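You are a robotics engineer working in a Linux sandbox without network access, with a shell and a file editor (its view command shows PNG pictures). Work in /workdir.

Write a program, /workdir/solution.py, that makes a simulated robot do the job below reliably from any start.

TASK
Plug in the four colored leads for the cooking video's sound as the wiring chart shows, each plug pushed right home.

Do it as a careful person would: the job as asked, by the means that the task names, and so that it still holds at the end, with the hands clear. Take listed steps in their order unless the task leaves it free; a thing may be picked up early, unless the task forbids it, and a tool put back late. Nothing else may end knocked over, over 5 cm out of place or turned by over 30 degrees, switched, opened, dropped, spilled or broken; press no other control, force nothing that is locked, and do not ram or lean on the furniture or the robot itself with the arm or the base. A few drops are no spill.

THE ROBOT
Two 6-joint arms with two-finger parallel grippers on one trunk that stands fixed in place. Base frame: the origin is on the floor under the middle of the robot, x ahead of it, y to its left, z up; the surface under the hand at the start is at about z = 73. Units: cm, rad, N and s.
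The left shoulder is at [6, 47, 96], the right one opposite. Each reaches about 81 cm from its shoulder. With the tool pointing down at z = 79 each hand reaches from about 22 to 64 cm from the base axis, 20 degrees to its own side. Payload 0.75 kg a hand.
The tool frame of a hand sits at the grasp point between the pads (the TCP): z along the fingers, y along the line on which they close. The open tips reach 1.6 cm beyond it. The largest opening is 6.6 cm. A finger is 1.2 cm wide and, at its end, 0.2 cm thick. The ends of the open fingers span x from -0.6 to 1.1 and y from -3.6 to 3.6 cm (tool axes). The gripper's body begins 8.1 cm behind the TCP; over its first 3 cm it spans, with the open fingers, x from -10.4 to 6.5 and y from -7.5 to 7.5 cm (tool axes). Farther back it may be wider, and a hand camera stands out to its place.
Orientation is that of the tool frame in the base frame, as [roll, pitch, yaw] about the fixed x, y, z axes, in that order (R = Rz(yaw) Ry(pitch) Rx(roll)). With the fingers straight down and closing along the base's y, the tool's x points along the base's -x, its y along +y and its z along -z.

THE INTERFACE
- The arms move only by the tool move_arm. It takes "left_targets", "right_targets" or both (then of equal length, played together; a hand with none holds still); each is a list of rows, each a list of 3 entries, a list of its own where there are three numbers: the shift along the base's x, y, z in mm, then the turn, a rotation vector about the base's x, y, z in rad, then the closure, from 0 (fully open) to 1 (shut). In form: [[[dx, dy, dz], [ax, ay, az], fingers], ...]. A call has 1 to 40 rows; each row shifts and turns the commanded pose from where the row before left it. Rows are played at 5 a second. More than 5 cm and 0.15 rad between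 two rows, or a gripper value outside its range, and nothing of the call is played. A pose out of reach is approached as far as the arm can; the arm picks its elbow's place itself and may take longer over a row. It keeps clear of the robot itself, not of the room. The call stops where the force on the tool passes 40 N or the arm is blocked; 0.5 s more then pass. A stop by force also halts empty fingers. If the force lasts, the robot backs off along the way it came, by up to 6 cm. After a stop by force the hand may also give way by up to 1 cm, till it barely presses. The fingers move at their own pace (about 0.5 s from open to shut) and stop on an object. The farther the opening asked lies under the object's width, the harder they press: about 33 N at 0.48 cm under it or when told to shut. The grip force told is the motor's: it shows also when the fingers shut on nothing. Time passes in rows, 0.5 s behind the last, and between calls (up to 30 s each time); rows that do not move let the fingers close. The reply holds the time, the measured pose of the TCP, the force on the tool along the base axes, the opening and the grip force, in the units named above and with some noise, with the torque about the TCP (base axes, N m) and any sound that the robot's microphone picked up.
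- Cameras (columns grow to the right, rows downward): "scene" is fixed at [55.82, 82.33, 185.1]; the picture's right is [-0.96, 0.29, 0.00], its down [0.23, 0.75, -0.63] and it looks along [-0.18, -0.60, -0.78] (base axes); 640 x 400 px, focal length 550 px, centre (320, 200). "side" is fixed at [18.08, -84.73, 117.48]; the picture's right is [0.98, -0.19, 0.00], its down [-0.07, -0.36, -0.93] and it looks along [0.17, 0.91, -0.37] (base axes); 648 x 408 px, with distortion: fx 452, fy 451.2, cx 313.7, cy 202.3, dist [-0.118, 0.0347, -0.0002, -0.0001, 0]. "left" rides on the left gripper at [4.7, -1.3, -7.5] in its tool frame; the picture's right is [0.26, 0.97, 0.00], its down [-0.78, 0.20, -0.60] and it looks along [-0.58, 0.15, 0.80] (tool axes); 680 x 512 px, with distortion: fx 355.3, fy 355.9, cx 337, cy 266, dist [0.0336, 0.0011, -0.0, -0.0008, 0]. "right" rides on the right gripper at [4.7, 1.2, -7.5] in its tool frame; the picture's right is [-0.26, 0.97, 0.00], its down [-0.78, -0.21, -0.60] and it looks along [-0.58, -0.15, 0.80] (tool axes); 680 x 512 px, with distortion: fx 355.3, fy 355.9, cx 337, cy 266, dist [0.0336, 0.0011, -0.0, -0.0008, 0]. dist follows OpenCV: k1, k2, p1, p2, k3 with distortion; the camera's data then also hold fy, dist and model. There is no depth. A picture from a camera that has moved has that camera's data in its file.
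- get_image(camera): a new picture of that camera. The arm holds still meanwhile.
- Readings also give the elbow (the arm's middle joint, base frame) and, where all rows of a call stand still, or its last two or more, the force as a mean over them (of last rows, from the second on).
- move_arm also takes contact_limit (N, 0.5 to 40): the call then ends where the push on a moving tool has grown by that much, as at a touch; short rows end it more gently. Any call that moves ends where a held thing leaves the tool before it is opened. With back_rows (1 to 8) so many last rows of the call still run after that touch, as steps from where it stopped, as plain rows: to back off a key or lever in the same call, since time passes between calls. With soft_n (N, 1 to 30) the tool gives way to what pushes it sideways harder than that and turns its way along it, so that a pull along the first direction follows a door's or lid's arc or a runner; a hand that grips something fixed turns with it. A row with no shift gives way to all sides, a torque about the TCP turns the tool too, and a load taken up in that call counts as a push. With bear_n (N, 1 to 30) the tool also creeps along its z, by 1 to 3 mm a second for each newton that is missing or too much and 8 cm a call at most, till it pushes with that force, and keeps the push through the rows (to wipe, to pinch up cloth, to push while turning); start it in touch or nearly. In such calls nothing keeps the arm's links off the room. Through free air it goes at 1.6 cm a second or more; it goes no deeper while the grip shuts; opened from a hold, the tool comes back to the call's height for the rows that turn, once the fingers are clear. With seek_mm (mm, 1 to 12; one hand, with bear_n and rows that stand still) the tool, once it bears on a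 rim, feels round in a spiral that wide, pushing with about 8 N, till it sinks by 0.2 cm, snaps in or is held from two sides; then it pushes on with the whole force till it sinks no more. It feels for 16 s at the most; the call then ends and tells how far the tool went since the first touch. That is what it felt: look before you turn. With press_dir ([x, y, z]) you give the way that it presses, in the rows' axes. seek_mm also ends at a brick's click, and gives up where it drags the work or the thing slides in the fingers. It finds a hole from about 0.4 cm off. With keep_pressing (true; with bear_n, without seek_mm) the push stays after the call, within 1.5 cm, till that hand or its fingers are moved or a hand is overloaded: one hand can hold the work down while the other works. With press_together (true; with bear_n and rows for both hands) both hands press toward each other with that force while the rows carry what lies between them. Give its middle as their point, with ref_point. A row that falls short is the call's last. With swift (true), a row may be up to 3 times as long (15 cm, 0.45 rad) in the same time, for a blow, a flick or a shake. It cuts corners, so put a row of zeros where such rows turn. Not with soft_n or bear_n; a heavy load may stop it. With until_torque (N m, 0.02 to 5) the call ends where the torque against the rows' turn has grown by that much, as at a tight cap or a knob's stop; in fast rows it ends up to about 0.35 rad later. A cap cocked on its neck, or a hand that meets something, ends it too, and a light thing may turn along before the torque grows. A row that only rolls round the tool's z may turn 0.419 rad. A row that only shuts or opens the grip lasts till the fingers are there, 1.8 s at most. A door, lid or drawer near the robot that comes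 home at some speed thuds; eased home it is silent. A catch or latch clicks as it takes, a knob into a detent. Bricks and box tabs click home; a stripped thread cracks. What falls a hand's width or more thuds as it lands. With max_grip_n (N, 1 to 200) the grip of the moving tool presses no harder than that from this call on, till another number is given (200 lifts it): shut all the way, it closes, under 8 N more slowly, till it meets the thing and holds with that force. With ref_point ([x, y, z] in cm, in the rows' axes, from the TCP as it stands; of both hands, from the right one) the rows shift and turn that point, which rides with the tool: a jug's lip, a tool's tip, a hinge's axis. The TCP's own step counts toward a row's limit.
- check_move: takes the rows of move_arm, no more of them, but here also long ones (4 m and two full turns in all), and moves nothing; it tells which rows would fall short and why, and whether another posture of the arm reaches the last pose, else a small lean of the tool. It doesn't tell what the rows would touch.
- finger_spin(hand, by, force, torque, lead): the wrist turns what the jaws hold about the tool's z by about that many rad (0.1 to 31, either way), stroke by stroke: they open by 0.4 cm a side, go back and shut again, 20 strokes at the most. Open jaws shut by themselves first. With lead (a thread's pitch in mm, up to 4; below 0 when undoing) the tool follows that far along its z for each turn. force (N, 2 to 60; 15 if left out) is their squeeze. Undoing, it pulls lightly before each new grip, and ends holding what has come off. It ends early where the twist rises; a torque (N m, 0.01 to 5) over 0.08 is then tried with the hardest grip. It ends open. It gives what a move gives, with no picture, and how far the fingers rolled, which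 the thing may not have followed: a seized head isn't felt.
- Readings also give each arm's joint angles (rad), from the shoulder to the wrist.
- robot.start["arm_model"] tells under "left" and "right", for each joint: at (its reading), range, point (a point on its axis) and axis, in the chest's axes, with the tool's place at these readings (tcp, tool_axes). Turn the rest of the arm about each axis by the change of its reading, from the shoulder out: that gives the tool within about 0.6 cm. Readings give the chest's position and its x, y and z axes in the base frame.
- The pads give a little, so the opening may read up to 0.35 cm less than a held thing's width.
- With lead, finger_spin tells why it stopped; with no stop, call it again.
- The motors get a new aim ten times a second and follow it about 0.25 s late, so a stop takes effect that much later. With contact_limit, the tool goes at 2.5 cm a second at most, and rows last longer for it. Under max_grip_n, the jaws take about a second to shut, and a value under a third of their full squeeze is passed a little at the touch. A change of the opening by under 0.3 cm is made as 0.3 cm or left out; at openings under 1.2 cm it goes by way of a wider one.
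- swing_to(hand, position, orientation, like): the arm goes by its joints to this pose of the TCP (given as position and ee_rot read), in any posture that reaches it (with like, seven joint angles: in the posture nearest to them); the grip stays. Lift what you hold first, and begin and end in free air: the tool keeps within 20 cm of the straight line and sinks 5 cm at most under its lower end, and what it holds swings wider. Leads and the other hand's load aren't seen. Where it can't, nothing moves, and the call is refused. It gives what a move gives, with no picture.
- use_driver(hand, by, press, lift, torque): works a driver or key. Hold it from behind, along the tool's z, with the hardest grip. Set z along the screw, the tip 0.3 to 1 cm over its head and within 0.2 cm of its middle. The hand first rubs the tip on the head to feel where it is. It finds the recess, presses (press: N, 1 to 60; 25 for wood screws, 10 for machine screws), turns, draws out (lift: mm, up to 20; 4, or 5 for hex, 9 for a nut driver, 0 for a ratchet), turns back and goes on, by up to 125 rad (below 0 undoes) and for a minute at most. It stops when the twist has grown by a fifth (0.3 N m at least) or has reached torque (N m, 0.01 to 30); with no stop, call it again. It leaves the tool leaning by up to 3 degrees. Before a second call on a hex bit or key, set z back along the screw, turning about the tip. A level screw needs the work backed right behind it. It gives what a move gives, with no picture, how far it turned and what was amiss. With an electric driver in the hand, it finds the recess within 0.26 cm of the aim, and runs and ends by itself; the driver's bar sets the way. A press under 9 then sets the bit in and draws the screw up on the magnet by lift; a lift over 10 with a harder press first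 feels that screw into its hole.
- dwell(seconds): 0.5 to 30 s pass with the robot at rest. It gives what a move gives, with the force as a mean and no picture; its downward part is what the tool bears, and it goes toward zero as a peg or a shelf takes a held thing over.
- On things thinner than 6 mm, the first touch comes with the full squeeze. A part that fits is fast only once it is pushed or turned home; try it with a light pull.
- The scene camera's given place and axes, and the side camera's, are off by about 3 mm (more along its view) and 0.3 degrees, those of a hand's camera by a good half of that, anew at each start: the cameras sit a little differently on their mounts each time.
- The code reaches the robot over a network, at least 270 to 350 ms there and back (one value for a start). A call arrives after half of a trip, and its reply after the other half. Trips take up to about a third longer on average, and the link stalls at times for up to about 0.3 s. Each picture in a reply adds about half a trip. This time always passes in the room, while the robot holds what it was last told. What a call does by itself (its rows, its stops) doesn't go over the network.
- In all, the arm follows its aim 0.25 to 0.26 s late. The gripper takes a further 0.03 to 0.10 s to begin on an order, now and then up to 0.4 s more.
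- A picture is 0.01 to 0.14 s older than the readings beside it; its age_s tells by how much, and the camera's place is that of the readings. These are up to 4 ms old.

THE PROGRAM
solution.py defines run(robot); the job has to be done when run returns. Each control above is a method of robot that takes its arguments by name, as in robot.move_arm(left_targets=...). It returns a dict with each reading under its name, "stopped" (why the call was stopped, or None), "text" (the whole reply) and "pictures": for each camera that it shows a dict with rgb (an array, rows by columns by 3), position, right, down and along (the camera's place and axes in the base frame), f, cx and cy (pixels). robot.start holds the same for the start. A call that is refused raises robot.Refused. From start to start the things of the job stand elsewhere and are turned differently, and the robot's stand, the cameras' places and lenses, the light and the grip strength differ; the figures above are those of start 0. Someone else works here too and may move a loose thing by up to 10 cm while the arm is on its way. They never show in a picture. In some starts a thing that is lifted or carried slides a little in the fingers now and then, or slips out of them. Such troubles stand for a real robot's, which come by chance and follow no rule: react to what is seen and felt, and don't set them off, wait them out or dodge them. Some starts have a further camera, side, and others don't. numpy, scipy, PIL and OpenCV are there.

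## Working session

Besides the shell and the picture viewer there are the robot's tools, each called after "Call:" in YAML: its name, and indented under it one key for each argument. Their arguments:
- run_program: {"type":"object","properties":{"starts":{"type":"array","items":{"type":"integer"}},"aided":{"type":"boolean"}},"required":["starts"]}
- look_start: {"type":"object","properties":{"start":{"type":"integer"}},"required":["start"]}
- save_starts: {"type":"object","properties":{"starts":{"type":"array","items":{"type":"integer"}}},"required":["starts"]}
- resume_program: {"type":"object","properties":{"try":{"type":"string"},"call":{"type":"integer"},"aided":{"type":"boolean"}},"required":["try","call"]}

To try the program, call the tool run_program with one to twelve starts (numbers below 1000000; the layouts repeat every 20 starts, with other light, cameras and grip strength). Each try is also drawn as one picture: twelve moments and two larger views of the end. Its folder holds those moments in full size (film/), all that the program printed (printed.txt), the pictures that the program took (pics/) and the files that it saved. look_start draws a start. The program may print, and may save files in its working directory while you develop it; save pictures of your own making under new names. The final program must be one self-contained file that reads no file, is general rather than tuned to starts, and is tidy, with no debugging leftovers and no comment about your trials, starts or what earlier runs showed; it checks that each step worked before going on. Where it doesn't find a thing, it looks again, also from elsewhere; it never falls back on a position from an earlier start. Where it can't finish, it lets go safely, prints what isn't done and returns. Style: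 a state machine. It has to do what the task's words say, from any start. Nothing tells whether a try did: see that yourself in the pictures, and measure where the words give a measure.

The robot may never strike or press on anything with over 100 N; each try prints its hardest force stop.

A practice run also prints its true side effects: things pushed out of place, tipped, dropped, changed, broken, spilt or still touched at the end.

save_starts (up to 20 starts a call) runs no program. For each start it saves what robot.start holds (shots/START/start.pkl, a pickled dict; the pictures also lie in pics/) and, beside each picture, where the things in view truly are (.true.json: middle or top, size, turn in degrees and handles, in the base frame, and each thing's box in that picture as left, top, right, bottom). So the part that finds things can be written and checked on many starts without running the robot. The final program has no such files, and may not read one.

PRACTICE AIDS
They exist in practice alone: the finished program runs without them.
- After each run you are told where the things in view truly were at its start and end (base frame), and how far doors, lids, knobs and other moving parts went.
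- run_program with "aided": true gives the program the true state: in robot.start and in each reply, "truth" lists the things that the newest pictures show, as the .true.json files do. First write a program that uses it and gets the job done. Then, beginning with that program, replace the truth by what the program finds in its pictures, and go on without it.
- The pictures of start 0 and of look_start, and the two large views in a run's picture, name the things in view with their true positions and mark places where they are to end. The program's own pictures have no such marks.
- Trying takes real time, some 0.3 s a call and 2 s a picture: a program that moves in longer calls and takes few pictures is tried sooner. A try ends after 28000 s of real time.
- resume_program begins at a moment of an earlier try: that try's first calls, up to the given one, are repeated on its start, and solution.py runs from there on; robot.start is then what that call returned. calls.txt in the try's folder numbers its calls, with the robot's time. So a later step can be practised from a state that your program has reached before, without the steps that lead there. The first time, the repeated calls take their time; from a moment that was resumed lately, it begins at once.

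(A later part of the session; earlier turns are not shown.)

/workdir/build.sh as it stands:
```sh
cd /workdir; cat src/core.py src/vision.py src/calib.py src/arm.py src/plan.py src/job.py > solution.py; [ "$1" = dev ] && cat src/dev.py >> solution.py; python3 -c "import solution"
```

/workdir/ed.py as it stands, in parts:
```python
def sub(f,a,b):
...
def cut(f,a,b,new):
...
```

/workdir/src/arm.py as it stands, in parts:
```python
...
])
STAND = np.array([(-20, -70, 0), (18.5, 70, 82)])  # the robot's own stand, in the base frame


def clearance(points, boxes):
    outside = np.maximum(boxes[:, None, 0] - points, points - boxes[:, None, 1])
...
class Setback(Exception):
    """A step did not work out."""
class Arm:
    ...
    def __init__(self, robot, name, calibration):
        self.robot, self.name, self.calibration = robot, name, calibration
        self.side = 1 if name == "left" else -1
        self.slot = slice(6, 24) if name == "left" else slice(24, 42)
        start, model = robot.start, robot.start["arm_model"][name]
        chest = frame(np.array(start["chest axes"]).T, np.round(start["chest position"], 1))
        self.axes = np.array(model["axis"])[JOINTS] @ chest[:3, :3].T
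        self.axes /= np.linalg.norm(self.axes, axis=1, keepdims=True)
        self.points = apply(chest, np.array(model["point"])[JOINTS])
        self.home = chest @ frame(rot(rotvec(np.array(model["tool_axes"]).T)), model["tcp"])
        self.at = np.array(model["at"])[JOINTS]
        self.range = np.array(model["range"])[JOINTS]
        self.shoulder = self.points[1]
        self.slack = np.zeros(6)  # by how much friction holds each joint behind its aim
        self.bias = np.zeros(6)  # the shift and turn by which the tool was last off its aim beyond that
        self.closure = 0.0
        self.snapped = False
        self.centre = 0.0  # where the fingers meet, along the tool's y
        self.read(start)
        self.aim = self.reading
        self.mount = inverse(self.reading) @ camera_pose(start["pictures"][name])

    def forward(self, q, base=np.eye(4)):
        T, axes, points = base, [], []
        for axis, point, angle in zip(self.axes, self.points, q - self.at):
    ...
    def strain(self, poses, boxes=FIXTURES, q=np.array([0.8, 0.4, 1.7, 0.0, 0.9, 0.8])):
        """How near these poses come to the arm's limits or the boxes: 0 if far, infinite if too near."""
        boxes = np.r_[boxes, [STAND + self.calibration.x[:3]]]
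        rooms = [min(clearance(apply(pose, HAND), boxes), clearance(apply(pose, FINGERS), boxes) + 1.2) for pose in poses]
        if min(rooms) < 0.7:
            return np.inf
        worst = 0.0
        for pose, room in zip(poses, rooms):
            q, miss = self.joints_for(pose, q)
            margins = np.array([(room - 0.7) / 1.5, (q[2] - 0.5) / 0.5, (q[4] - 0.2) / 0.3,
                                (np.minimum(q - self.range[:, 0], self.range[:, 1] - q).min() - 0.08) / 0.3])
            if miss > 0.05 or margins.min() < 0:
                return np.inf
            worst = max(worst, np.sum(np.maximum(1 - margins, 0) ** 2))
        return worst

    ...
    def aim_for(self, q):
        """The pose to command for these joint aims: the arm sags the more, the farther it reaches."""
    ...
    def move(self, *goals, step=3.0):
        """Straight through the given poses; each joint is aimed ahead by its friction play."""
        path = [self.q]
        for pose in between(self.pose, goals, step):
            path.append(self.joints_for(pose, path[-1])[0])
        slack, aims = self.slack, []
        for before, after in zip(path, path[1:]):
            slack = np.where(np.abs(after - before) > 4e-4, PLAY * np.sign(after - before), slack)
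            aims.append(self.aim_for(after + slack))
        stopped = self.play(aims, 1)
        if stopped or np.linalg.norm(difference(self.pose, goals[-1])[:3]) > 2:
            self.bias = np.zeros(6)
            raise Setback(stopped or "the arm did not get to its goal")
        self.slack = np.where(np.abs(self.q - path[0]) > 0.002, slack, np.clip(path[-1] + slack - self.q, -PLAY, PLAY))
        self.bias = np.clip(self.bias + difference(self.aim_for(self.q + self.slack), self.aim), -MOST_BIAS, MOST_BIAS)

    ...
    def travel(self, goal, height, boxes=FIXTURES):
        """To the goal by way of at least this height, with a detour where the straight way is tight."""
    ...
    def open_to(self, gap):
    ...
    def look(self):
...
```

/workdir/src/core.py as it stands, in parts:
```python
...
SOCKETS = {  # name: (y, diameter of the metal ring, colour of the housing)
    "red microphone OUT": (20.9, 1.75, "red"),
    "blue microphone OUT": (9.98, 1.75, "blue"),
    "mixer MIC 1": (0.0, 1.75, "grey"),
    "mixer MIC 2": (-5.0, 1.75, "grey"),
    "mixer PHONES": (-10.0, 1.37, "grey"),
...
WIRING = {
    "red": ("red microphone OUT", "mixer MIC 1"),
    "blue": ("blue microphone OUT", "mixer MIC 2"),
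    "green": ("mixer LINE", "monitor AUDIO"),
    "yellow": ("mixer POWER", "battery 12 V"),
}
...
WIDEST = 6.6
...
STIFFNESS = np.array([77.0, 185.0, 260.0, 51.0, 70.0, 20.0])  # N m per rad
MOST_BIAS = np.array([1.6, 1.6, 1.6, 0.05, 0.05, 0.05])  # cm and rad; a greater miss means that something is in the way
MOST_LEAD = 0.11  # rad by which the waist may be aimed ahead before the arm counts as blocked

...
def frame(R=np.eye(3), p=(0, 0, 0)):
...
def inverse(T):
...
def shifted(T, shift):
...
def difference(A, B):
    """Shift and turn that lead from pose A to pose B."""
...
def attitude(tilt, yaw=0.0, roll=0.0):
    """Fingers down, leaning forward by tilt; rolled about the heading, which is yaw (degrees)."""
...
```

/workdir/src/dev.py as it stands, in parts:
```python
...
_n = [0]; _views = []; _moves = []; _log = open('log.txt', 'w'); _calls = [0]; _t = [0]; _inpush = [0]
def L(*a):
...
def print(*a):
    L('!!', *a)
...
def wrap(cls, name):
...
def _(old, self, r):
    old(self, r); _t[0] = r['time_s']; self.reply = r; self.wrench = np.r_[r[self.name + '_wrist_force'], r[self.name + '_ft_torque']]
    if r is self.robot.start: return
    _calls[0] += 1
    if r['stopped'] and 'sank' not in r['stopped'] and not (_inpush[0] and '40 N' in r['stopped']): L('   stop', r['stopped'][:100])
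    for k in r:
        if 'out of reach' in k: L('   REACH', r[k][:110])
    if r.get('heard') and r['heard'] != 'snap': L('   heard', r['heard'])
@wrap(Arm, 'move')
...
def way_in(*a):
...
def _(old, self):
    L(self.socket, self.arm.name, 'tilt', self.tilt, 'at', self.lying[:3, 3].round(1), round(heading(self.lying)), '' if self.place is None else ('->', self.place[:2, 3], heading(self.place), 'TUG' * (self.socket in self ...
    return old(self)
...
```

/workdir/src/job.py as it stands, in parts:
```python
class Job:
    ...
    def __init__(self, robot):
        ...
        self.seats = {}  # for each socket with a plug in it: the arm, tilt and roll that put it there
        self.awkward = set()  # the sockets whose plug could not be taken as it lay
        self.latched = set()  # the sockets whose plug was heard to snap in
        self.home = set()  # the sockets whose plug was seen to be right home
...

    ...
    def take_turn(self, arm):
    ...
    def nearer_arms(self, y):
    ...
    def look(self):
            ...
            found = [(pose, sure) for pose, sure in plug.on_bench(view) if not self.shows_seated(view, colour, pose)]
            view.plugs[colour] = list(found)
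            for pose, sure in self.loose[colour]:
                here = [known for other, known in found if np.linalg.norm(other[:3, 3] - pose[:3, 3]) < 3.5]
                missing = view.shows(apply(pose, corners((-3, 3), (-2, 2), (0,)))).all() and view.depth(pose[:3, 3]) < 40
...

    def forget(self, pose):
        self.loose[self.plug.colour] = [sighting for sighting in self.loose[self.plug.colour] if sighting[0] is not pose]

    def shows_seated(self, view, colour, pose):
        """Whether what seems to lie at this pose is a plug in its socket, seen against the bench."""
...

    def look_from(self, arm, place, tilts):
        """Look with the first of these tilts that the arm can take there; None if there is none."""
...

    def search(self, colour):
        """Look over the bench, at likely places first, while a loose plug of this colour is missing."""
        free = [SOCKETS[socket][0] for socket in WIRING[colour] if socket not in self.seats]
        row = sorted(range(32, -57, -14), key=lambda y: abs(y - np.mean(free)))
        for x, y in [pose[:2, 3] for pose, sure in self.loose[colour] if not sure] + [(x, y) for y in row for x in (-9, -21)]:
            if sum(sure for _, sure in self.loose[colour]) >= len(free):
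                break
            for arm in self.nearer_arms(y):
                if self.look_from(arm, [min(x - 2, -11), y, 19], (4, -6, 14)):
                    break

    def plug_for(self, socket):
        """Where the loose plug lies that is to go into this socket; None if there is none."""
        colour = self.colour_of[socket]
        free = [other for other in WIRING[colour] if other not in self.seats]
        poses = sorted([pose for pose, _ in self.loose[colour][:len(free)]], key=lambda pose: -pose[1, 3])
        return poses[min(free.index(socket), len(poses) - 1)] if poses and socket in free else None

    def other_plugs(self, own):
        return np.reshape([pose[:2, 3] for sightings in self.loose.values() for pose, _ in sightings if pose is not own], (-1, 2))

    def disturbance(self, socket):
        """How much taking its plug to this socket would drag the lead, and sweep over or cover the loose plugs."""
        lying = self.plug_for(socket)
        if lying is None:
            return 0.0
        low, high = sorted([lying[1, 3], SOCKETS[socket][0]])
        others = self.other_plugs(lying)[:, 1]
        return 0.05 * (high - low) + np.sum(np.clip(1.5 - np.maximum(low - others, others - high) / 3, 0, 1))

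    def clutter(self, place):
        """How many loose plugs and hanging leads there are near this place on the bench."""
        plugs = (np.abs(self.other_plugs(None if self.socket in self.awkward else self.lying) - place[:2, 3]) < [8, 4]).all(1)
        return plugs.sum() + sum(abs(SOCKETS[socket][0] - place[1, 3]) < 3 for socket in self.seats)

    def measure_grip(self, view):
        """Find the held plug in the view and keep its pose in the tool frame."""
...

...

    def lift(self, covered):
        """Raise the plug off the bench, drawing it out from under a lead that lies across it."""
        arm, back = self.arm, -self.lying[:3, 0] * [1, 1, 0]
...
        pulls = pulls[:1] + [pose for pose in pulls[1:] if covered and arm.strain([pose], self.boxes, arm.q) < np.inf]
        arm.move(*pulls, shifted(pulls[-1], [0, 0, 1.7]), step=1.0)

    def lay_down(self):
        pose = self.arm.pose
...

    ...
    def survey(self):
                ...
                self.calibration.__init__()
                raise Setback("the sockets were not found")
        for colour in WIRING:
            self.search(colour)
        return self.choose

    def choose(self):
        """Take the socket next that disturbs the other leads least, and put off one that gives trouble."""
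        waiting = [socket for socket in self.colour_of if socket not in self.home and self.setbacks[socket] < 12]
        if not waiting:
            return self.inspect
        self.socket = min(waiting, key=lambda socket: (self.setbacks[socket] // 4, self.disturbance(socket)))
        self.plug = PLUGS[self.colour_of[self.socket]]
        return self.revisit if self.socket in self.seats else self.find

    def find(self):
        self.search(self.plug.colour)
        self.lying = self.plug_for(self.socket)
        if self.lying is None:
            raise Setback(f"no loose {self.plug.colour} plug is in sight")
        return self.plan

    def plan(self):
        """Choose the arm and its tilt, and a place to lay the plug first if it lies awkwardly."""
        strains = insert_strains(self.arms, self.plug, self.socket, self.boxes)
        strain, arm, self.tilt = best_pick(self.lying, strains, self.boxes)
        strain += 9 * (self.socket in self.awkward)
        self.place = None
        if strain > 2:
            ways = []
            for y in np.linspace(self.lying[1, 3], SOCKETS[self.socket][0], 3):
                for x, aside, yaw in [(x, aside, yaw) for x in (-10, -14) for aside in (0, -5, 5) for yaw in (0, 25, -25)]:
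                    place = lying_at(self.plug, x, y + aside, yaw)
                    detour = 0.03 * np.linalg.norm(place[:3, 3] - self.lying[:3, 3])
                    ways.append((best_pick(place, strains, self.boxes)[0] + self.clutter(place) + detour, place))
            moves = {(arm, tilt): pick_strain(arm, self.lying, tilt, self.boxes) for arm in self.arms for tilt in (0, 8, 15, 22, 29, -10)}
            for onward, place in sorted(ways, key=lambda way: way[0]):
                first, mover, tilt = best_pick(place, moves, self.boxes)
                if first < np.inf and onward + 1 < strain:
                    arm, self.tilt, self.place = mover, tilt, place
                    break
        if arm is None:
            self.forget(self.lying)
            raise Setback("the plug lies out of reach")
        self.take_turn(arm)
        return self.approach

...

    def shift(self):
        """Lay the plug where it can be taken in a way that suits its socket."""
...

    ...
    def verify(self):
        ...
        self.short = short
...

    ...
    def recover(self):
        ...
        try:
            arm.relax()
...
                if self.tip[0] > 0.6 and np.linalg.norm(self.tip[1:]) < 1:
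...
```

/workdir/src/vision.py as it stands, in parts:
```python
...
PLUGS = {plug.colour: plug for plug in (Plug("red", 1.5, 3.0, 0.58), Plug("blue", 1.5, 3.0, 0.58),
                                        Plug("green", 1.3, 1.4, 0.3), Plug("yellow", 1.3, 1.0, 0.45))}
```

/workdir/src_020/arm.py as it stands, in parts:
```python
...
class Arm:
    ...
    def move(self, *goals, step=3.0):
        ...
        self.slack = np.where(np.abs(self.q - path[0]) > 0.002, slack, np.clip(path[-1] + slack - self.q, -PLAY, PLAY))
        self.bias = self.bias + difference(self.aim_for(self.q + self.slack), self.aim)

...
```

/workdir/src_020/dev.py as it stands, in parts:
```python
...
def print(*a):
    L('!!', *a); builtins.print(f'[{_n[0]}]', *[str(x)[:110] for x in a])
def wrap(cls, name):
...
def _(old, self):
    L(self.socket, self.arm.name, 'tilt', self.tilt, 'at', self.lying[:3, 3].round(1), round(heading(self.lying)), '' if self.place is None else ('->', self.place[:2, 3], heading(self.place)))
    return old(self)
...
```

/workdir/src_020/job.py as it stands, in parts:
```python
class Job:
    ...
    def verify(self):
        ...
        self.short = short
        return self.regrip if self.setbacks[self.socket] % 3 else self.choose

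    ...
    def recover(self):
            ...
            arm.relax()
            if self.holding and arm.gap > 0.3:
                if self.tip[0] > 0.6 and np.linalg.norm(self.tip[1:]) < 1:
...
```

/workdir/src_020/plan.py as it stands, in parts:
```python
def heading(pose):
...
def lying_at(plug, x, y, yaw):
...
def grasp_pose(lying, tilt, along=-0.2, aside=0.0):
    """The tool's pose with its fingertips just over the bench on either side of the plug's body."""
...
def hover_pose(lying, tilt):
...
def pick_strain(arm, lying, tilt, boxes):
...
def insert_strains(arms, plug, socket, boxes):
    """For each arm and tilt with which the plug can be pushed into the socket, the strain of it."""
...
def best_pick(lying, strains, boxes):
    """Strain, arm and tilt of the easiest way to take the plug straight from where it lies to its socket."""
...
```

```bash
cd /workdir && grep -n "^FIXTURES\|^def clearance\|^MOST_LEAD" src/*.py; cat > /tmp/e.py <<'EOF'
import sys; sys.path.insert(0,'/workdir')
from ed import *
f='src/arm.py'
sub(f,"rack\n])\n","rack\n])\nSTAND = np.array([(-20, -70, 0), (18.5, 70, 82)])  # the robot's own stand, in the base frame\n")
sub('src/core.py',"MOST_LEAD =","MOST_BIAS = np.array([1.6, 1.6, 1.6, 0.05, 0.05, 0.05])  # cm and rad; a greater miss means that something is in the way\nMOST_LEAD =")
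sub(f,'''        rooms = [min(''','''        boxes = np.r_[boxes, [STAND + self.calibration.x[:3]]]
        rooms = [min(''')
sub(f,'''                self.aim = self.reading
                break
''','''                self.aim = self.reading
                break
            if any("out of reach" in key for key in reply):
                self.aim = self.aim_for(self.q + self.slack)
''')
sub(f,'''            raise Setback(stopped or "the arm did not''','''            self.bias = np.zeros(6)
            raise Setback(stopped or "the arm did not''')
sub(f,"self.bias = self.bias + difference(self.aim_for(self.q + self.slack), self.aim)","self.bias = np.clip(self.bias + difference(self.aim_for(self.q + self.slack), self.aim), -MOST_BIAS, MOST_BIAS)")

f='src/job.py'
sub(f,'''            for pose, sure in self.loose[colour]:
                here''','''            view.plugs[colour] = list(found)
            for pose, sure in self.loose[colour]:
                here''')
sub(f,'''    def shows_seated(''','''    def forget(self, pose):
        self.loose[self.plug.colour] = [sighting for sighting in self.loose[self.plug.colour] if sighting[0] is not pose]

    def shows_seated(''')
sub(f,'''    def measure_grip(''','''    def search(self, colour):
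        """Look over the bench, at likely places first, while a loose plug of this colour is missing."""
        free = [SOCKETS[socket][0] for socket in WIRING[colour] if socket not in self.seats]
        row = sorted(range(32, -57, -14), key=lambda y: abs(y - np.mean(free)))
        for x, y in [pose[:2, 3] for pose, sure in self.loose[colour] if not sure] + [(x, y) for y in row for x in (-9, -21)]:
            if sum(sure for _, sure in self.loose[colour]) >= len(free):
                break
            for arm in self.nearer_arms(y):
                if self.look_from(arm, [min(x - 2, -11), y, 19], (4, -6, 14)):
                    break

    def plug_for(self, socket):
        """Where the loose plug lies that is to go into this socket; None if there is none."""
        colour = self.colour_of[socket]
        free = [other for other in WIRING[colour] if other not in self.seats]
        poses = sorted([pose for pose, _ in self.loose[colour][:len(free)]], key=lambda pose: -pose[1, 3])
        return poses[min(free.index(socket), len(poses) - 1)] if poses and socket in free else None

    def other_plugs(self, own):
        return np.reshape([pose[:2, 3] for sightings in self.loose.values() for pose, _ in sightings if pose is not own], (-1, 2))

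    def disturbance(self, socket):
        """How much taking its plug to this socket would drag the lead, and sweep over or cover the loose plugs."""
        lying = self.plug_for(socket)
        if lying is None:
            return 0.0
        low, high = sorted([lying[1, 3], SOCKETS[socket][0]])
        others = self.other_plugs(lying)[:, 1]
        return 0.05 * (high - low) + np.sum(np.clip(1.5 - np.maximum(low - others, others - high) / 3, 0, 1))

    def clutter(self, place):
        """How many loose plugs and hanging leads there are near this place on the bench."""
        plugs = (np.abs(self.other_plugs(None if self.socket in self.awkward else self.lying) - place[:2, 3]) < [8, 4]).all(1)
        return plugs.sum() + sum(abs(SOCKETS[socket][0] - place[1, 3]) < 3 for socket in self.seats)

    def measure_grip(''')
sub(f,'''                raise Setback("the sockets were not found")
''','''                raise Setback("the sockets were not found")
        for colour in WIRING:
            self.search(colour)
''')
cut(f,'    def choose(self','    def shift(self','''    def choose(self):
        """Take the socket next that disturbs the other leads least, and put off one that gives trouble."""
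        waiting = [socket for socket in self.colour_of if socket not in self.home and self.setbacks[socket] < 12]
        if not waiting:
            return self.inspect
        self.socket = min(waiting, key=lambda socket: (self.setbacks[socket] // 4, self.disturbance(socket)))
        self.plug = PLUGS[self.colour_of[self.socket]]
        return self.revisit if self.socket in self.seats else self.find

    def find(self):
        self.search(self.plug.colour)
        self.lying = self.plug_for(self.socket)
        if self.lying is None:
            raise Setback(f"no loose {self.plug.colour} plug is in sight")
        return self.plan

    def plan(self):
        """Choose the arm and its tilt, and a place to lay the plug first if it lies awkwardly."""
        strains = insert_strains(self.arms, self.plug, self.socket, self.boxes)
        strain, arm, self.tilt = best_pick(self.lying, strains, self.boxes)
        strain += 9 * (self.socket in self.awkward)
        self.place = None
        if strain > 2:
            ways = []
            for y in np.linspace(self.lying[1, 3], SOCKETS[self.socket][0], 3):
                for x, aside, yaw in [(x, aside, yaw) for x in (-10, -14) for aside in (0, -5, 5) for yaw in (0, 25, -25)]:
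                    place = lying_at(self.plug, x, y + aside, yaw)
                    detour = 0.03 * np.linalg.norm(place[:3, 3] - self.lying[:3, 3])
                    ways.append((best_pick(place, strains, self.boxes)[0] + self.clutter(place) + detour, place))
            moves = {(arm, tilt): pick_strain(arm, self.lying, tilt, self.boxes) for arm in self.arms for tilt in (0, 8, 15, 22, 29, -10)}
            for onward, place in sorted(ways, key=lambda way: way[0]):
                first, mover, tilt = best_pick(place, moves, self.boxes)
                if first < np.inf and onward + 1 < strain:
                    arm, self.tilt, self.place = mover, tilt, place
                    break
        if arm is None:
            self.forget(self.lying)
            raise Setback("the plug lies out of reach")
        self.take_turn(arm)
        return self.approach

    def approach(self):
        """Hover over the plug and see where exactly it lies now."""
        arm = self.arm
        arm.closure = 0.25
        arm.travel(hover_pose(self.lying, self.tilt), 9, self.boxes)
        for _ in range(4):
            self.forget(self.lying)
            self.view = self.look()
            sightings = [(np.linalg.norm(pose[:3, 3] - self.lying[:3, 3]), pose) for pose, _ in self.view.plugs[self.plug.colour]]
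            moved, pose = min(sightings, key=lambda sighting: sighting[0], default=(np.inf, None))
            if moved > 3.5 or pick_strain(arm, pose, self.tilt, self.boxes) > pick_strain(arm, self.lying, self.tilt, self.boxes) + 1.5:
                raise Setback("the plug does not lie as it did")
            turned, self.lying = abs(difference(pose, self.lying)[5]), pose
            if moved < 1.0 and turned < 0.15:
                return self.grasp
            arm.move(hover_pose(self.lying, self.tilt))
        raise Setback("the plug does not lie still")

    def grasp(self):
        """Come down where no lead is in the way and take the plug: by its body, or by its sleeve where that has failed."""
        arm, plug = self.arm, self.plug
        by_sleeve = self.socket in self.awkward and self.place is not None
        self.awkward ^= {self.socket}
        self.inspected = False
        behind, covered = way_in(self.view, plug, self.lying)
        along, behind, opening = (-2.7, 0, 2.0) if by_sleeve else (-0.2, behind, plug.width + 1.4)
        arm.closure = 1 - opening / WIDEST
        steps = [(behind, height) for height in (2.6, 1.8, 0.9, 0.3)] + [(k, 0.15) for k in np.arange(behind - 1, 0, -1)] + [(0, 0)]
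        for back, height in steps:
            goal = shifted(grasp_pose(self.lying, self.tilt, along - back, -arm.centre), [0, 0, height])
            arm.move(goal, step=1.2)
            if height < 0.5 and arm.pose[2, 3] > goal[2, 3] + 0.7:
                raise Setback("the fingers came down on something")
        self.grip = inverse(arm.pose) @ self.lying
        arm.open_to(0)
        self.holding = arm.gap > 0.2
        if not self.holding or (not by_sleeve and abs(arm.gap - plug.width + 0.1) > 0.2):
            raise Setback(f"the fingers closed to {arm.gap} cm, not on the plug alone")
        self.grip = frame(attitude(self.tilt).T, self.grip[:3, 3] * [1, 0, 1] + [0, arm.centre, 0])
        self.forget(self.lying)
        self.lift(covered)
        if not by_sleeve:
            if not self.measure_grip(arm.look()):
                raise Setback("the plug is not seen between the fingers")
            arm.centre = self.grip[1, 3]
        self.awkward.discard(self.socket)
        return self.carry if self.place is None else self.shift

''')
sub(f,'''    def lay_down(self''','''    def lift(self, covered):
        """Raise the plug off the bench, drawing it out from under a lead that lies across it."""
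        arm, back = self.arm, -self.lying[:3, 0] * [1, 1, 0]
        pulls = [shifted(arm.pose, back * way + [0, 0, 0.3]) for way in np.linspace(0, self.plug.pin + 3.5, 5)]
        pulls = pulls[:1] + [pose for pose in pulls[1:] if covered and arm.strain([pose], self.boxes, arm.q) < np.inf]
        arm.move(*pulls, shifted(pulls[-1], [0, 0, 1.7]), step=1.0)

    def lay_down(self''')
sub(f,"        self.latched = set()","        self.awkward = set()  # the sockets whose plug could not be taken as it lay\n        self.latched = set()")
sub(f,"return self.regrip if self.setbacks[self.socket] % 3 else","return self.regrip if self.setbacks[self.socket] % 4 else")
sub(f,"self.holding and arm.gap > 0.3:","self.holding and arm.gap > 0.2:")
sub('src/dev.py',"    if r.get('heard') and","    for k in r:\n        if 'out of reach' in k: L('   REACH', r[k][:110])\n    if r.get('heard') and")
sub('src/dev.py',"heading(self.place)))","heading(self.place), 'TUG' * (self.socket in self.awkward)))")
sub('src/dev.py',"L('!!', *a); builtins.print(f'[{_n[0]}]', *[str(x)[:110] for x in a])","L('!!', *a)\n    if 'Not done' in a[0]: builtins.print(a[0][-25:])")
print('ok')
EOF
python3 /tmp/e.py && sh build.sh dev; sh lg.sh 024_start5 024_start3 024_start7 | cut -c1-150 | awk '!seen[substr($0,index($0,": the"))]++' | head -24; python3 dm.py 4 0.55 024_start2:13,14,15,28
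```

```text
src/arm.py:15:FIXTURES = np.array([
src/arm.py:28:def clearance(points, boxes):
src/core.py:34:MOST_LEAD = 0.11  # rad by which the waist may be aimed ahead before the arm counts as blocked
ok
== runs/024_start5
[22 c87 t170] blue microphone OUT left tilt 41 at [-11.3   4.3   0.8] -11
[23 c89 t173] !! blue microphone OUT: the plug is not where it was
[25 c98 t194] blue microphone OUT left tilt 41 at [-12.8  -3.6   0.8] -10
[27 c102 t201]    way in (0, np.True_)
[27 c109 t212] !! blue microphone OUT: the arm did not get to its goal
[27 c222 t467]    stop stopped in row 2 (left hand): the force on the tool passed its limit at 61 N (the readings are from
[29 c228 t486] !! Not done: the blue lead is not home in the blue microphone OUT.
[29 c228 t486] !! Not done: the blue lead is not home in the mixer MIC 2.
[29 c228 t486] !! Not done: the green lead is not home in the mixer LINE.
[29 c228 t486] !! Not done: the green lead is not home in the monitor AUDIO.
[29 c228 t486] !! Not done: the yellow lead is not home in the mixer POWER.
[29 c228 t486] !! Not done: the yellow lead is not home in the battery 12 V.
[29 c228 t486] end dict_values([1, 0, 9, 9, 9, 9, 9, 9])
== runs/024_start3
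[22 c90 t167] blue microphone OUT left tilt 41 at [-10.3   0.    0.8] 23
[23 c92 t171]    way in (0, np.True_)
[49 c239 t488] battery 12 V right tilt 15 at [ -7.7 -43.    0.7] 35
[63 c292 t597] end dict_values([0, 0, 0, 0, 0, 0, 0, 0])
== runs/024_start7
[23 c83 t161] blue microphone OUT left tilt 41 at [-8.5 -4.7  0.8] -14
[25 c90 t171] blue microphone OUT left tilt 41 at [-12.5 -11.4   0.7] -11
[26 c92 t174]    way in (0, np.True_)
[30 c119 t228] mixer MIC 2 left tilt 29 at [ -4.6 -11.8   0.8] -44
```

View /workdir/v/a.png

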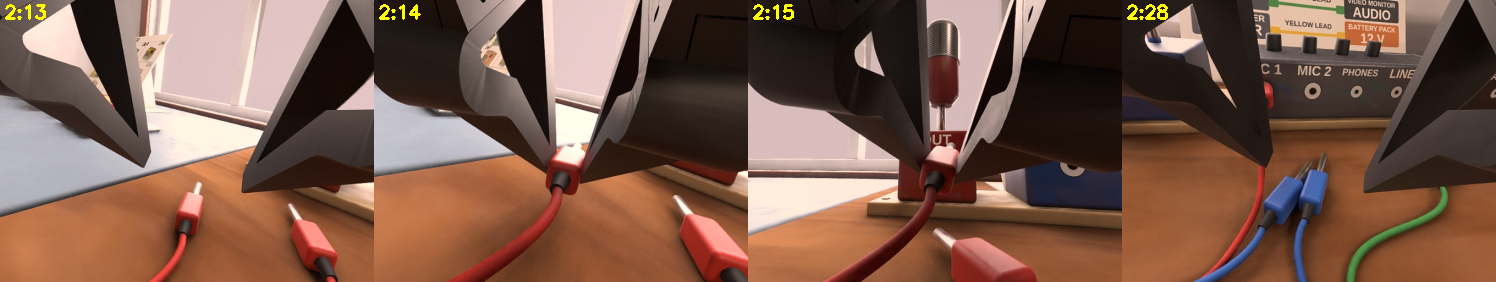

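```bash
cd /workdir && ls && wc -l src/*.py solution.py && cat build.sh && cat src/job.py
```

```text
a1.py
a2.py
a3.py
a4.py
a5.py
a6.py
a7.py
a8.py
ba.py
build.sh
colstat.py
dm.py
dv.py
ed.py
f1.py
f2.py
g2.py
g3.py
g4.py
g5.py
geo.py
h1.py
kin.py
lg.sh
log.txt
mont.py
off.py
ov.py
pics
plugs0.pkl
res.py
ringdet.py
rings0.pkl
runs
rv.py
sfm.py
shots
solution.py
src
src_020
start0
t1.py
t2.py
t3.py
t4.py
t5.py
t6.py
t7.py
t8.py
t9.py
true0.pkl
v
   227 src/arm.py
   140 src/calib.py
    93 src/core.py
   101 src/dev.py
    24 src/e1.py
     4 src/e2.py
    22 src/exp.py
   450 src/job.py
    82 src/plan.py
   251 src/vision.py
  1344 solution.py
  2738 total
cd /workdir; cat src/core.py src/vision.py src/calib.py src/arm.py src/plan.py src/job.py > solution.py; [ "$1" = dev ] && cat src/dev.py >> solution.py; python3 -c "import solution"


class Job:
    """The state machine: each state is a method that does one step, checks it and gives the next state."""

    def __init__(self, robot):
        self.calibration = Calibration()
        self.arms = [Arm(robot, name, self.calibration) for name in ("left", "right")]
        self.colour_of = {socket: colour for colour, sockets in WIRING.items() for socket in sockets}
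        self.loose = {colour: [] for colour in WIRING}  # sightings of plugs on the bench: pose, whether it is sure
        self.seats = {}  # for each socket with a plug in it: the arm, tilt and roll that put it there
        self.awkward = set()  # the sockets whose plug could not be taken as it lay
        self.latched = set()  # the sockets whose plug was heard to snap in
        self.home = set()  # the sockets whose plug was seen to be right home
        self.setbacks = dict.fromkeys(self.colour_of, 0)
        self.surveys = self.entries = 0
        self.arm = self.socket = self.plug = self.lying = self.tilt = self.grip = self.roll = self.place = None
        self.view = self.short = None
        self.holding = self.inspected = False

    def run(self):
        state = self.survey
        while state:
            try:
                state = state()
            except Setback as setback:
                print(f"{self.socket or 'Survey'}: {setback}")
                state = self.recover
        for socket, colour in self.colour_of.items():
            if socket not in self.home:
                print(f"Not done: the {colour} lead is not home in the {socket}.")

    # Shared steps

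    @property
    def boxes(self):
        """What the hand has to keep clear of: the fixtures and the other seated plugs."""
        rows = [SOCKETS[socket][0] for socket in self.seats if socket != self.socket]
        return np.concatenate([FIXTURES, np.reshape([[(-4, y - 0.75, 4), (0, y + 0.75, 5.4)] for y in rows], (-1, 2, 3))])

    @property
    def tip(self):
        """Where the held plug's tip is, from the mouth of its socket."""
        return apply(self.arm.pose @ self.grip, self.plug.tip) - [0, SOCKETS[self.socket][0], SOCKET_Z]

    def in_line(self, depth):
        """The tool's pose that has the held plug's tip so deep in its socket."""
        return at_socket(self.plug, self.socket, depth, self.roll) @ inverse(self.grip)

    def park(self, arm):
        place = self.calibration.x[:3] + [28, 36 * arm.side, 100]
        if np.linalg.norm(arm.pose[:3, 3] - place) > 6:
            arm.travel(frame(attitude(5), place), 14, self.boxes)

    def take_turn(self, arm):
        self.park(self.arms[arm is self.arms[0]])
        self.arm = arm

    def nearer_arms(self, y):
        return sorted(self.arms, key=lambda arm: abs(arm.shoulder[1] + self.calibration.x[1] - y))

    def look(self):
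        """A picture from where the hand is; it updates where the loose plugs lie."""
        view = self.arm.look()
        for colour, plug in PLUGS.items():
            found = [(pose, sure) for pose, sure in plug.on_bench(view) if not self.shows_seated(view, colour, pose)]
            view.plugs[colour] = list(found)
            for pose, sure in self.loose[colour]:
                here = [known for other, known in found if np.linalg.norm(other[:3, 3] - pose[:3, 3]) < 3.5]
                missing = view.shows(apply(pose, corners((-3, 3), (-2, 2), (0,)))).all() and view.depth(pose[:3, 3]) < 40
                if (sure and not any(here)) if here else not missing:
                    found = [(other, known) for other, known in found if np.linalg.norm(other[:3, 3] - pose[:3, 3]) >= 3.5]
                    found.append((pose, sure))
            self.loose[colour] = sorted(found, key=lambda sighting: not sighting[1])[:4]
        return view

    def forget(self, pose):
        self.loose[self.plug.colour] = [sighting for sighting in self.loose[self.plug.colour] if sighting[0] is not pose]

    def shows_seated(self, view, colour, pose):
        """Whether what seems to lie at this pose is a plug in its socket, seen against the bench."""
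        homes = [[x, SOCKETS[socket][0], SOCKET_Z] for socket in WIRING[colour] if socket in self.seats for x in (-1.5, -3)]
        return any(np.linalg.norm(view.on_level(view.project([home]), pose[2, 3]) - pose[:3, 3]) < 2 for home in homes)

    def look_from(self, arm, place, tilts):
        """Look with the first of these tilts that the arm can take there; None if there is none."""
        for tilt in tilts:
            pose = frame(attitude(tilt), place)
            if arm.strain([pose], self.boxes) < 1.2:
                self.take_turn(arm)
                arm.closure = 0.0
                arm.travel(pose, 11, self.boxes)
                return self.look()
        return None

    def search(self, colour):
        """Look over the bench, at likely places first, while a loose plug of this colour is missing."""
        free = [SOCKETS[socket][0] for socket in WIRING[colour] if socket not in self.seats]
        row = sorted(range(32, -57, -14), key=lambda y: abs(y - np.mean(free)))
        for x, y in [pose[:2, 3] for pose, sure in self.loose[colour] if not sure] + [(x, y) for y in row for x in (-9, -21)]:
            if sum(sure for _, sure in self.loose[colour]) >= len(free):
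                break
            for arm in self.nearer_arms(y):
                if self.look_from(arm, [min(x - 2, -11), y, 19], (4, -6, 14)):
                    break

    def plug_for(self, socket):
        """Where the loose plug lies that is to go into this socket; None if there is none."""
        colour = self.colour_of[socket]
        free = [other for other in WIRING[colour] if other not in self.seats]
        poses = sorted([pose for pose, _ in self.loose[colour][:len(free)]], key=lambda pose: -pose[1, 3])
        return poses[min(free.index(socket), len(poses) - 1)] if poses and socket in free else None

    def other_plugs(self, own):
        return np.reshape([pose[:2, 3] for sightings in self.loose.values() for pose, _ in sightings if pose is not own], (-1, 2))

    def disturbance(self, socket):
        """How much taking its plug to this socket would drag the lead, and sweep over or cover the loose plugs."""
        lying = self.plug_for(socket)
        if lying is None:
            return 0.0
        low, high = sorted([lying[1, 3], SOCKETS[socket][0]])
        others = self.other_plugs(lying)[:, 1]
        return 0.05 * (high - low) + np.sum(np.clip(1.5 - np.maximum(low - others, others - high) / 3, 0, 1))

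    def clutter(self, place):
        """How many loose plugs and hanging leads there are near this place on the bench."""
        plugs = (np.abs(self.other_plugs(None if self.socket in self.awkward else self.lying) - place[:2, 3]) < [8, 4]).all(1)
        return plugs.sum() + sum(abs(SOCKETS[socket][0] - place[1, 3]) < 3 for socket in self.seats)

    def measure_grip(self, view):
        """Find the held plug in the view and keep its pose in the tool frame."""
        pose, share = self.plug.near(view, view.tool @ self.grip, Plug.HELD)
        if share > 0.55:
            self.grip = inverse(view.tool) @ pose
        return share > 0.55

    def pin_is_in(self):
        if not self.measure_grip(self.arm.look()):
            raise Setback("the plug is not seen between the fingers")
        return self.tip[0] > 0.3 and np.linalg.norm(self.tip[1:]) < 0.55

    def short_of_home(self, view, socket):
        """How far the plug stands short of home in the socket (cm); None if it is not seen there."""
        plug = PLUGS[self.colour_of[socket]]
        home = at_socket(plug, socket, plug.pin, self.seats[socket][2])
        for expected in (home, shifted(home, [-0.5 * plug.pin, 0, 0])):
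            pose, share = plug.near(view, expected, Plug.SEATED)
            off = home[:3, 3] - pose[:3, 3]
            if share > 0.5 and np.abs(off[1:]).max() < 0.5:
                return off[0]
        return None

    def lift(self, covered):
        """Raise the plug off the bench, drawing it out from under a lead that lies across it."""
        arm, back = self.arm, -self.lying[:3, 0] * [1, 1, 0]
        pulls = [shifted(arm.pose, back * way + [0, 0, 0.3]) for way in np.linspace(0, self.plug.pin + 3.5, 5)]
        pulls = pulls[:1] + [pose for pose in pulls[1:] if covered and arm.strain([pose], self.boxes, arm.q) < np.inf]
        arm.move(*pulls, shifted(pulls[-1], [0, 0, 1.7]), step=1.0)

    def lay_down(self):
        pose = self.arm.pose
        self.arm.move(shifted(pose, [0, 0, fingertip_drop(pose[:3, :3]) + 0.3 - pose[2, 3]]), step=1.2)
        self.let_go()
        self.look()

    def let_go(self):
        arm = self.arm
        arm.open_to(self.plug.width + 1.1)
        self.holding = False
        arm.move(shifted(arm.pose, [-0.5, 0, 2]), shifted(arm.pose, [-3, 0, 5]), step=1.5)
        arm.open_to(WIDEST)

    # States

    def survey(self):
        """Find the sockets, and learn each arm's errors from views of them."""
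        self.surveys += 1
        shift = (self.surveys - 1) * np.array([-1.0, 6.0 * (-1) ** self.surveys, 1.0])
        for arm, views in zip(self.arms, SURVEY):
            seen = 0
            for place, tilts in views:
                if seen or place[2] > 20:
                    view = self.look_from(arm, place + shift * (not seen), tilts)
                    seen += view is not None and len(view.sockets) > 1
            if seen < 3:
                self.calibration.__init__()
                raise Setback("the sockets were not found")
        for colour in WIRING:
            self.search(colour)
        return self.choose

    def choose(self):
        """Take the socket next that disturbs the other leads least, and put off one that gives trouble."""
        waiting = [socket for socket in self.colour_of if socket not in self.home and self.setbacks[socket] < 12]
        if not waiting:
            return self.inspect
        self.socket = min(waiting, key=lambda socket: (self.setbacks[socket] // 4, self.disturbance(socket)))
        self.plug = PLUGS[self.colour_of[self.socket]]
        return self.revisit if self.socket in self.seats else self.find

    def find(self):
        self.search(self.plug.colour)
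        self.lying = self.plug_for(self.socket)
        if self.lying is None:
            raise Setback(f"no loose {self.plug.colour} plug is in sight")
        return self.plan

    def plan(self):
        """Choose the arm and its tilt, and a place to lay the plug first if it lies awkwardly."""
        strains = insert_strains(self.arms, self.plug, self.socket, self.boxes)
        strain, arm, self.tilt = best_pick(self.lying, strains, self.boxes)
        strain += 9 * (self.socket in self.awkward)
        self.place = None
        if strain > 2:
            ways = []
            for y in np.linspace(self.lying[1, 3], SOCKETS[self.socket][0], 3):
                for x, aside, yaw in [(x, aside, yaw) for x in (-10, -14) for aside in (0, -5, 5) for yaw in (0, 25, -25)]:
                    place = lying_at(self.plug, x, y + aside, yaw)
                    detour = 0.03 * np.linalg.norm(place[:3, 3] - self.lying[:3, 3])
                    ways.append((best_pick(place, strains, self.boxes)[0] + self.clutter(place) + detour, place))
            moves = {(arm, tilt): pick_strain(arm, self.lying, tilt, self.boxes) for arm in self.arms for tilt in (0, 8, 15, 22, 29, -10)}
            for onward, place in sorted(ways, key=lambda way: way[0]):
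                first, mover, tilt = best_pick(place, moves, self.boxes)
                if first < np.inf and onward + 1 < strain:
                    arm, self.tilt, self.place = mover, tilt, place
                    break
        if arm is None:
            self.forget(self.lying)
            raise Setback("the plug lies out of reach")
        self.take_turn(arm)
        return self.approach

    def approach(self):
        """Hover over the plug and see where exactly it lies now."""
        arm = self.arm
        arm.closure = 0.25
        arm.travel(hover_pose(self.lying, self.tilt), 9, self.boxes)
        for _ in range(4):
            self.forget(self.lying)
            self.view = self.look()
            sightings = [(np.linalg.norm(pose[:3, 3] - self.lying[:3, 3]), pose) for pose, _ in self.view.plugs[self.plug.colour]]
            moved, pose = min(sightings, key=lambda sighting: sighting[0], default=(np.inf, None))
            if moved > 3.5 or pick_strain(arm, pose, self.tilt, self.boxes) > pick_strain(arm, self.lying, self.tilt, self.boxes) + 1.5:
                raise Setback("the plug does not lie as it did")
            turned, self.lying = abs(difference(pose, self.lying)[5]), pose
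            if moved < 1.0 and turned < 0.15:
                return self.grasp
            arm.move(hover_pose(self.lying, self.tilt))
        raise Setback("the plug does not lie still")

    def grasp(self):
        """Come down where no lead is in the way and take the plug: by its body, or by its sleeve where that has failed."""
        arm, plug = self.arm, self.plug
        by_sleeve = self.socket in self.awkward and self.place is not None
        self.awkward ^= {self.socket}
        self.inspected = False
        behind, covered = way_in(self.view, plug, self.lying)
        along, behind, opening = (-2.7, 0, 2.0) if by_sleeve else (-0.2, behind, plug.width + 1.4)
        arm.closure = 1 - opening / WIDEST
        steps = [(behind, height) for height in (2.6, 1.8, 0.9, 0.3)] + [(k, 0.15) for k in np.arange(behind - 1, 0, -1)] + [(0, 0)]
        for back, height in steps:
            goal = shifted(grasp_pose(self.lying, self.tilt, along - back, -arm.centre), [0, 0, height])
            arm.move(goal, step=1.2)
            if height < 0.5 and arm.pose[2, 3] > goal[2, 3] + 0.7:
                raise Setback("the fingers came down on something")
        self.grip = inverse(arm.pose) @ self.lying
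        arm.open_to(0)
        self.holding = arm.gap > 0.2
        if not self.holding or (not by_sleeve and abs(arm.gap - plug.width + 0.1) > 0.2):
            raise Setback(f"the fingers closed to {arm.gap} cm, not on the plug alone")
        self.grip = frame(attitude(self.tilt).T, self.grip[:3, 3] * [1, 0, 1] + [0, arm.centre, 0])
        self.forget(self.lying)
        self.lift(covered)
        if not by_sleeve:
            if not self.measure_grip(arm.look()):
                raise Setback("the plug is not seen between the fingers")
            arm.centre = self.grip[1, 3]
        self.awkward.discard(self.socket)
        return self.carry if self.place is None else self.shift

    def shift(self):
        """Lay the plug where it can be taken in a way that suits its socket."""
        self.arm.travel(shifted(self.place, [0, 0, 1.5]) @ inverse(self.grip), 6, self.boxes)
        self.lay_down()
        self.setbacks[self.socket] += 1
        return self.choose

    def facing(self, aside=0.0, lower=0.0):
        """The tool's pose from which both the held plug and its socket's ring can be seen."""
        offset = [0, -(0.65 + 0.18 * self.plug.pin + aside) * self.arm.side, -0.6 - lower]
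        return at_socket(self.plug, self.socket, -2.5, self.roll) @ frame(p=offset) @ inverse(self.grip)

    def carry(self):
        strain, self.roll = best_roll(self.arm, self.plug, self.socket, self.grip, self.boxes)
        if strain == np.inf:
            raise Setback("the plug sits askew in the fingers")
        self.arm.travel(self.facing(), 9, self.boxes)
        self.entries = 0
        return self.align

    def align(self):
        """Measure ring and plug in one picture, and bring the tip before the hole."""
        arm = self.arm
        for aside, lower in ((0.0, 0.0), (-0.4, 0.6), (0.4, 0.3), (-0.7, 1.1)):
            arm.settle(self.facing(aside, lower), 0.2, 2)
            view = arm.look()
            held = self.measure_grip(view)
            if held and self.socket in view.sockets:
                break
        if not held:
            raise Setback("the plug is not seen between the fingers")
        if arm.strain([self.in_line(self.plug.pin)], self.boxes, arm.q) == np.inf:
            raise Setback("the plug sits askew in the fingers")
        for _ in range(3):
            for depth in (-2.2, -1.6, -1.1, -0.65, -0.25):
                arm.move(self.in_line(depth), step=1.0)
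            if np.linalg.norm(self.tip[1:]) < 0.14:
                break
        return self.enter

    def enter(self):
        """Feel for the hole."""
        self.entries += 1
        self.arm.snapped = False
        self.arm.seek(3 + 2 * self.entries)
        return self.push if self.pin_is_in() else self.back_off

    def back_off(self):
        self.arm.move(shifted(self.arm.pose, [-2 - max(self.tip[0], 0), 0, 0]), step=1.0)
        if self.entries > 3:
            raise Setback("the plug does not go into the socket")
        return self.align

    def push(self):
        """Push in line with the socket, harder whenever the plug stalls, till it has snapped in and goes no farther."""
        arm, force = self.arm, 6 + 2 * self.plug.pin
        for _ in range(14):
            depth, snapped = self.tip[0], arm.snapped
            stopped = arm.press(self.in_line(depth), [depth / 2, SOCKETS[self.socket][0], SOCKET_Z], force, 0.2 * force)
            gain = self.tip[0] - depth
            if (snapped and gain < 0.12) or self.tip[0] > self.plug.pin + 0.6 or np.linalg.norm(self.tip[1:]) > 0.7:
                break
            force += -2 if stopped else 3 * (gain < 0.25)
        arm.relax()
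        return self.release if arm.snapped or self.pin_is_in() else self.back_off

    def release(self):
        if self.arm.snapped:
            self.latched.add(self.socket)
        self.seats[self.socket] = (self.arm, self.tilt, self.roll)
        self.let_go()
        return self.verify

    def revisit(self):
        """Go back to a plug that is in its socket."""
        arm, self.tilt, self.roll = self.seats[self.socket]
        self.grip = usual_grip(self.plug, self.tilt)
        self.take_turn(arm)
        arm.closure = 0.0
        arm.travel(shifted(self.in_line(self.plug.pin), [-3, 0, 5]), 12, self.boxes)
        return self.verify

    def verify(self):
        """See whether the plug is right home."""
        arm = self.arm
        for step in ([0, 0, 0], [-2, 1.5, 1], [-1, -3, 2]):
            arm.settle(shifted(arm.pose, step), 0.5, 1)
            short = self.short_of_home(self.look(), self.socket)
            if short is not None:
                break
        if short is None or short > 0.2:
            self.latched.discard(self.socket)
        if short is None:
            del self.seats[self.socket]
            raise Setback("the plug is not seen in the socket")
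        if self.socket in self.latched or (short < 0.08 and self.setbacks[self.socket] > 1):
            self.home.add(self.socket)
            return self.choose
        self.setbacks[self.socket] += 1
        self.short = short
        return self.regrip if self.setbacks[self.socket] % 4 else self.choose

    def regrip(self):
        """Take hold again of a plug that stands short of home."""
        arm = self.arm
        self.inspected = arm.snapped = False
        self.grip = shifted(usual_grip(self.plug, self.tilt), [0, arm.centre, -0.4])
        goal = self.in_line(self.plug.pin - self.short)
        arm.closure = 1 - (self.plug.width + 1.4) / WIDEST
        for height in (3.5, 2.4, 1.2, 0.4, 0.0):
            arm.move(shifted(goal, [0, 0, height]), step=1.2)
        self.grip = inverse(arm.pose) @ at_socket(self.plug, self.socket, self.plug.pin - self.short, self.roll)
        arm.open_to(0)
        self.holding = arm.gap > 0.3
        if not self.holding:
            raise Setback("the fingers missed the plug")
        return self.push

    def recover(self):
        """Leave what is held in its socket or on the bench, get clear and look again."""
        arm = self.arm
        if self.socket is None:
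            return self.survey if self.surveys < 4 else self.finish
        self.setbacks[self.socket] += 1
        try:
            arm.relax()
            if self.holding and arm.gap > 0.2:
                if self.tip[0] > 0.6 and np.linalg.norm(self.tip[1:]) < 1:
                    return self.release
                if self.tip[0] > -6 and self.tip[2] > -2.2:
                    arm.move(shifted(arm.pose, [-6 - self.tip[0], 0, 0]), step=1.5)
                self.lay_down()
            elif arm.pose[2, 3] < 9:
                self.let_go()
                self.look()
        except Setback:
            arm.open_to(self.plug.width + 1.1)
        self.holding = False
        return self.choose

    def inspect(self):
        """Once the last plug has been handled, look at every one again."""
        if self.inspected:
            return self.finish
        self.inspected = True
        for socket in self.home:
            self.setbacks[socket] = min(self.setbacks[socket], 2) if socket in self.seats else 0
        self.home.clear()
        return self.choose

    def finish(self):
        for arm in self.arms:
            try:
                self.park(arm)
            except Setback as setback:
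                print(f"The {arm.name} hand is not parked: {setback}")
        return None


SURVEY = [
    [((-19, 14, 24), (28, 15)), ((-18, 24, 21), (3,)), ((-18, 4, 21), (3, 12)), ((-16, -6, 13), (25, 35)),
     ((-15, 6, 11), (30, 20)), ((-14, 17, 12), (20, 10))],
    [((-19, -34, 24), (28, 15)), ((-18, -44, 21), (3,)), ((-18, -24, 21), (3, 12)), ((-16, -16, 13), (25, 35)),
     ((-15, -28, 11), (30, 20)), ((-14, -40, 12), (20, 10))],
]


def run(robot):
    Job(robot).run()
```

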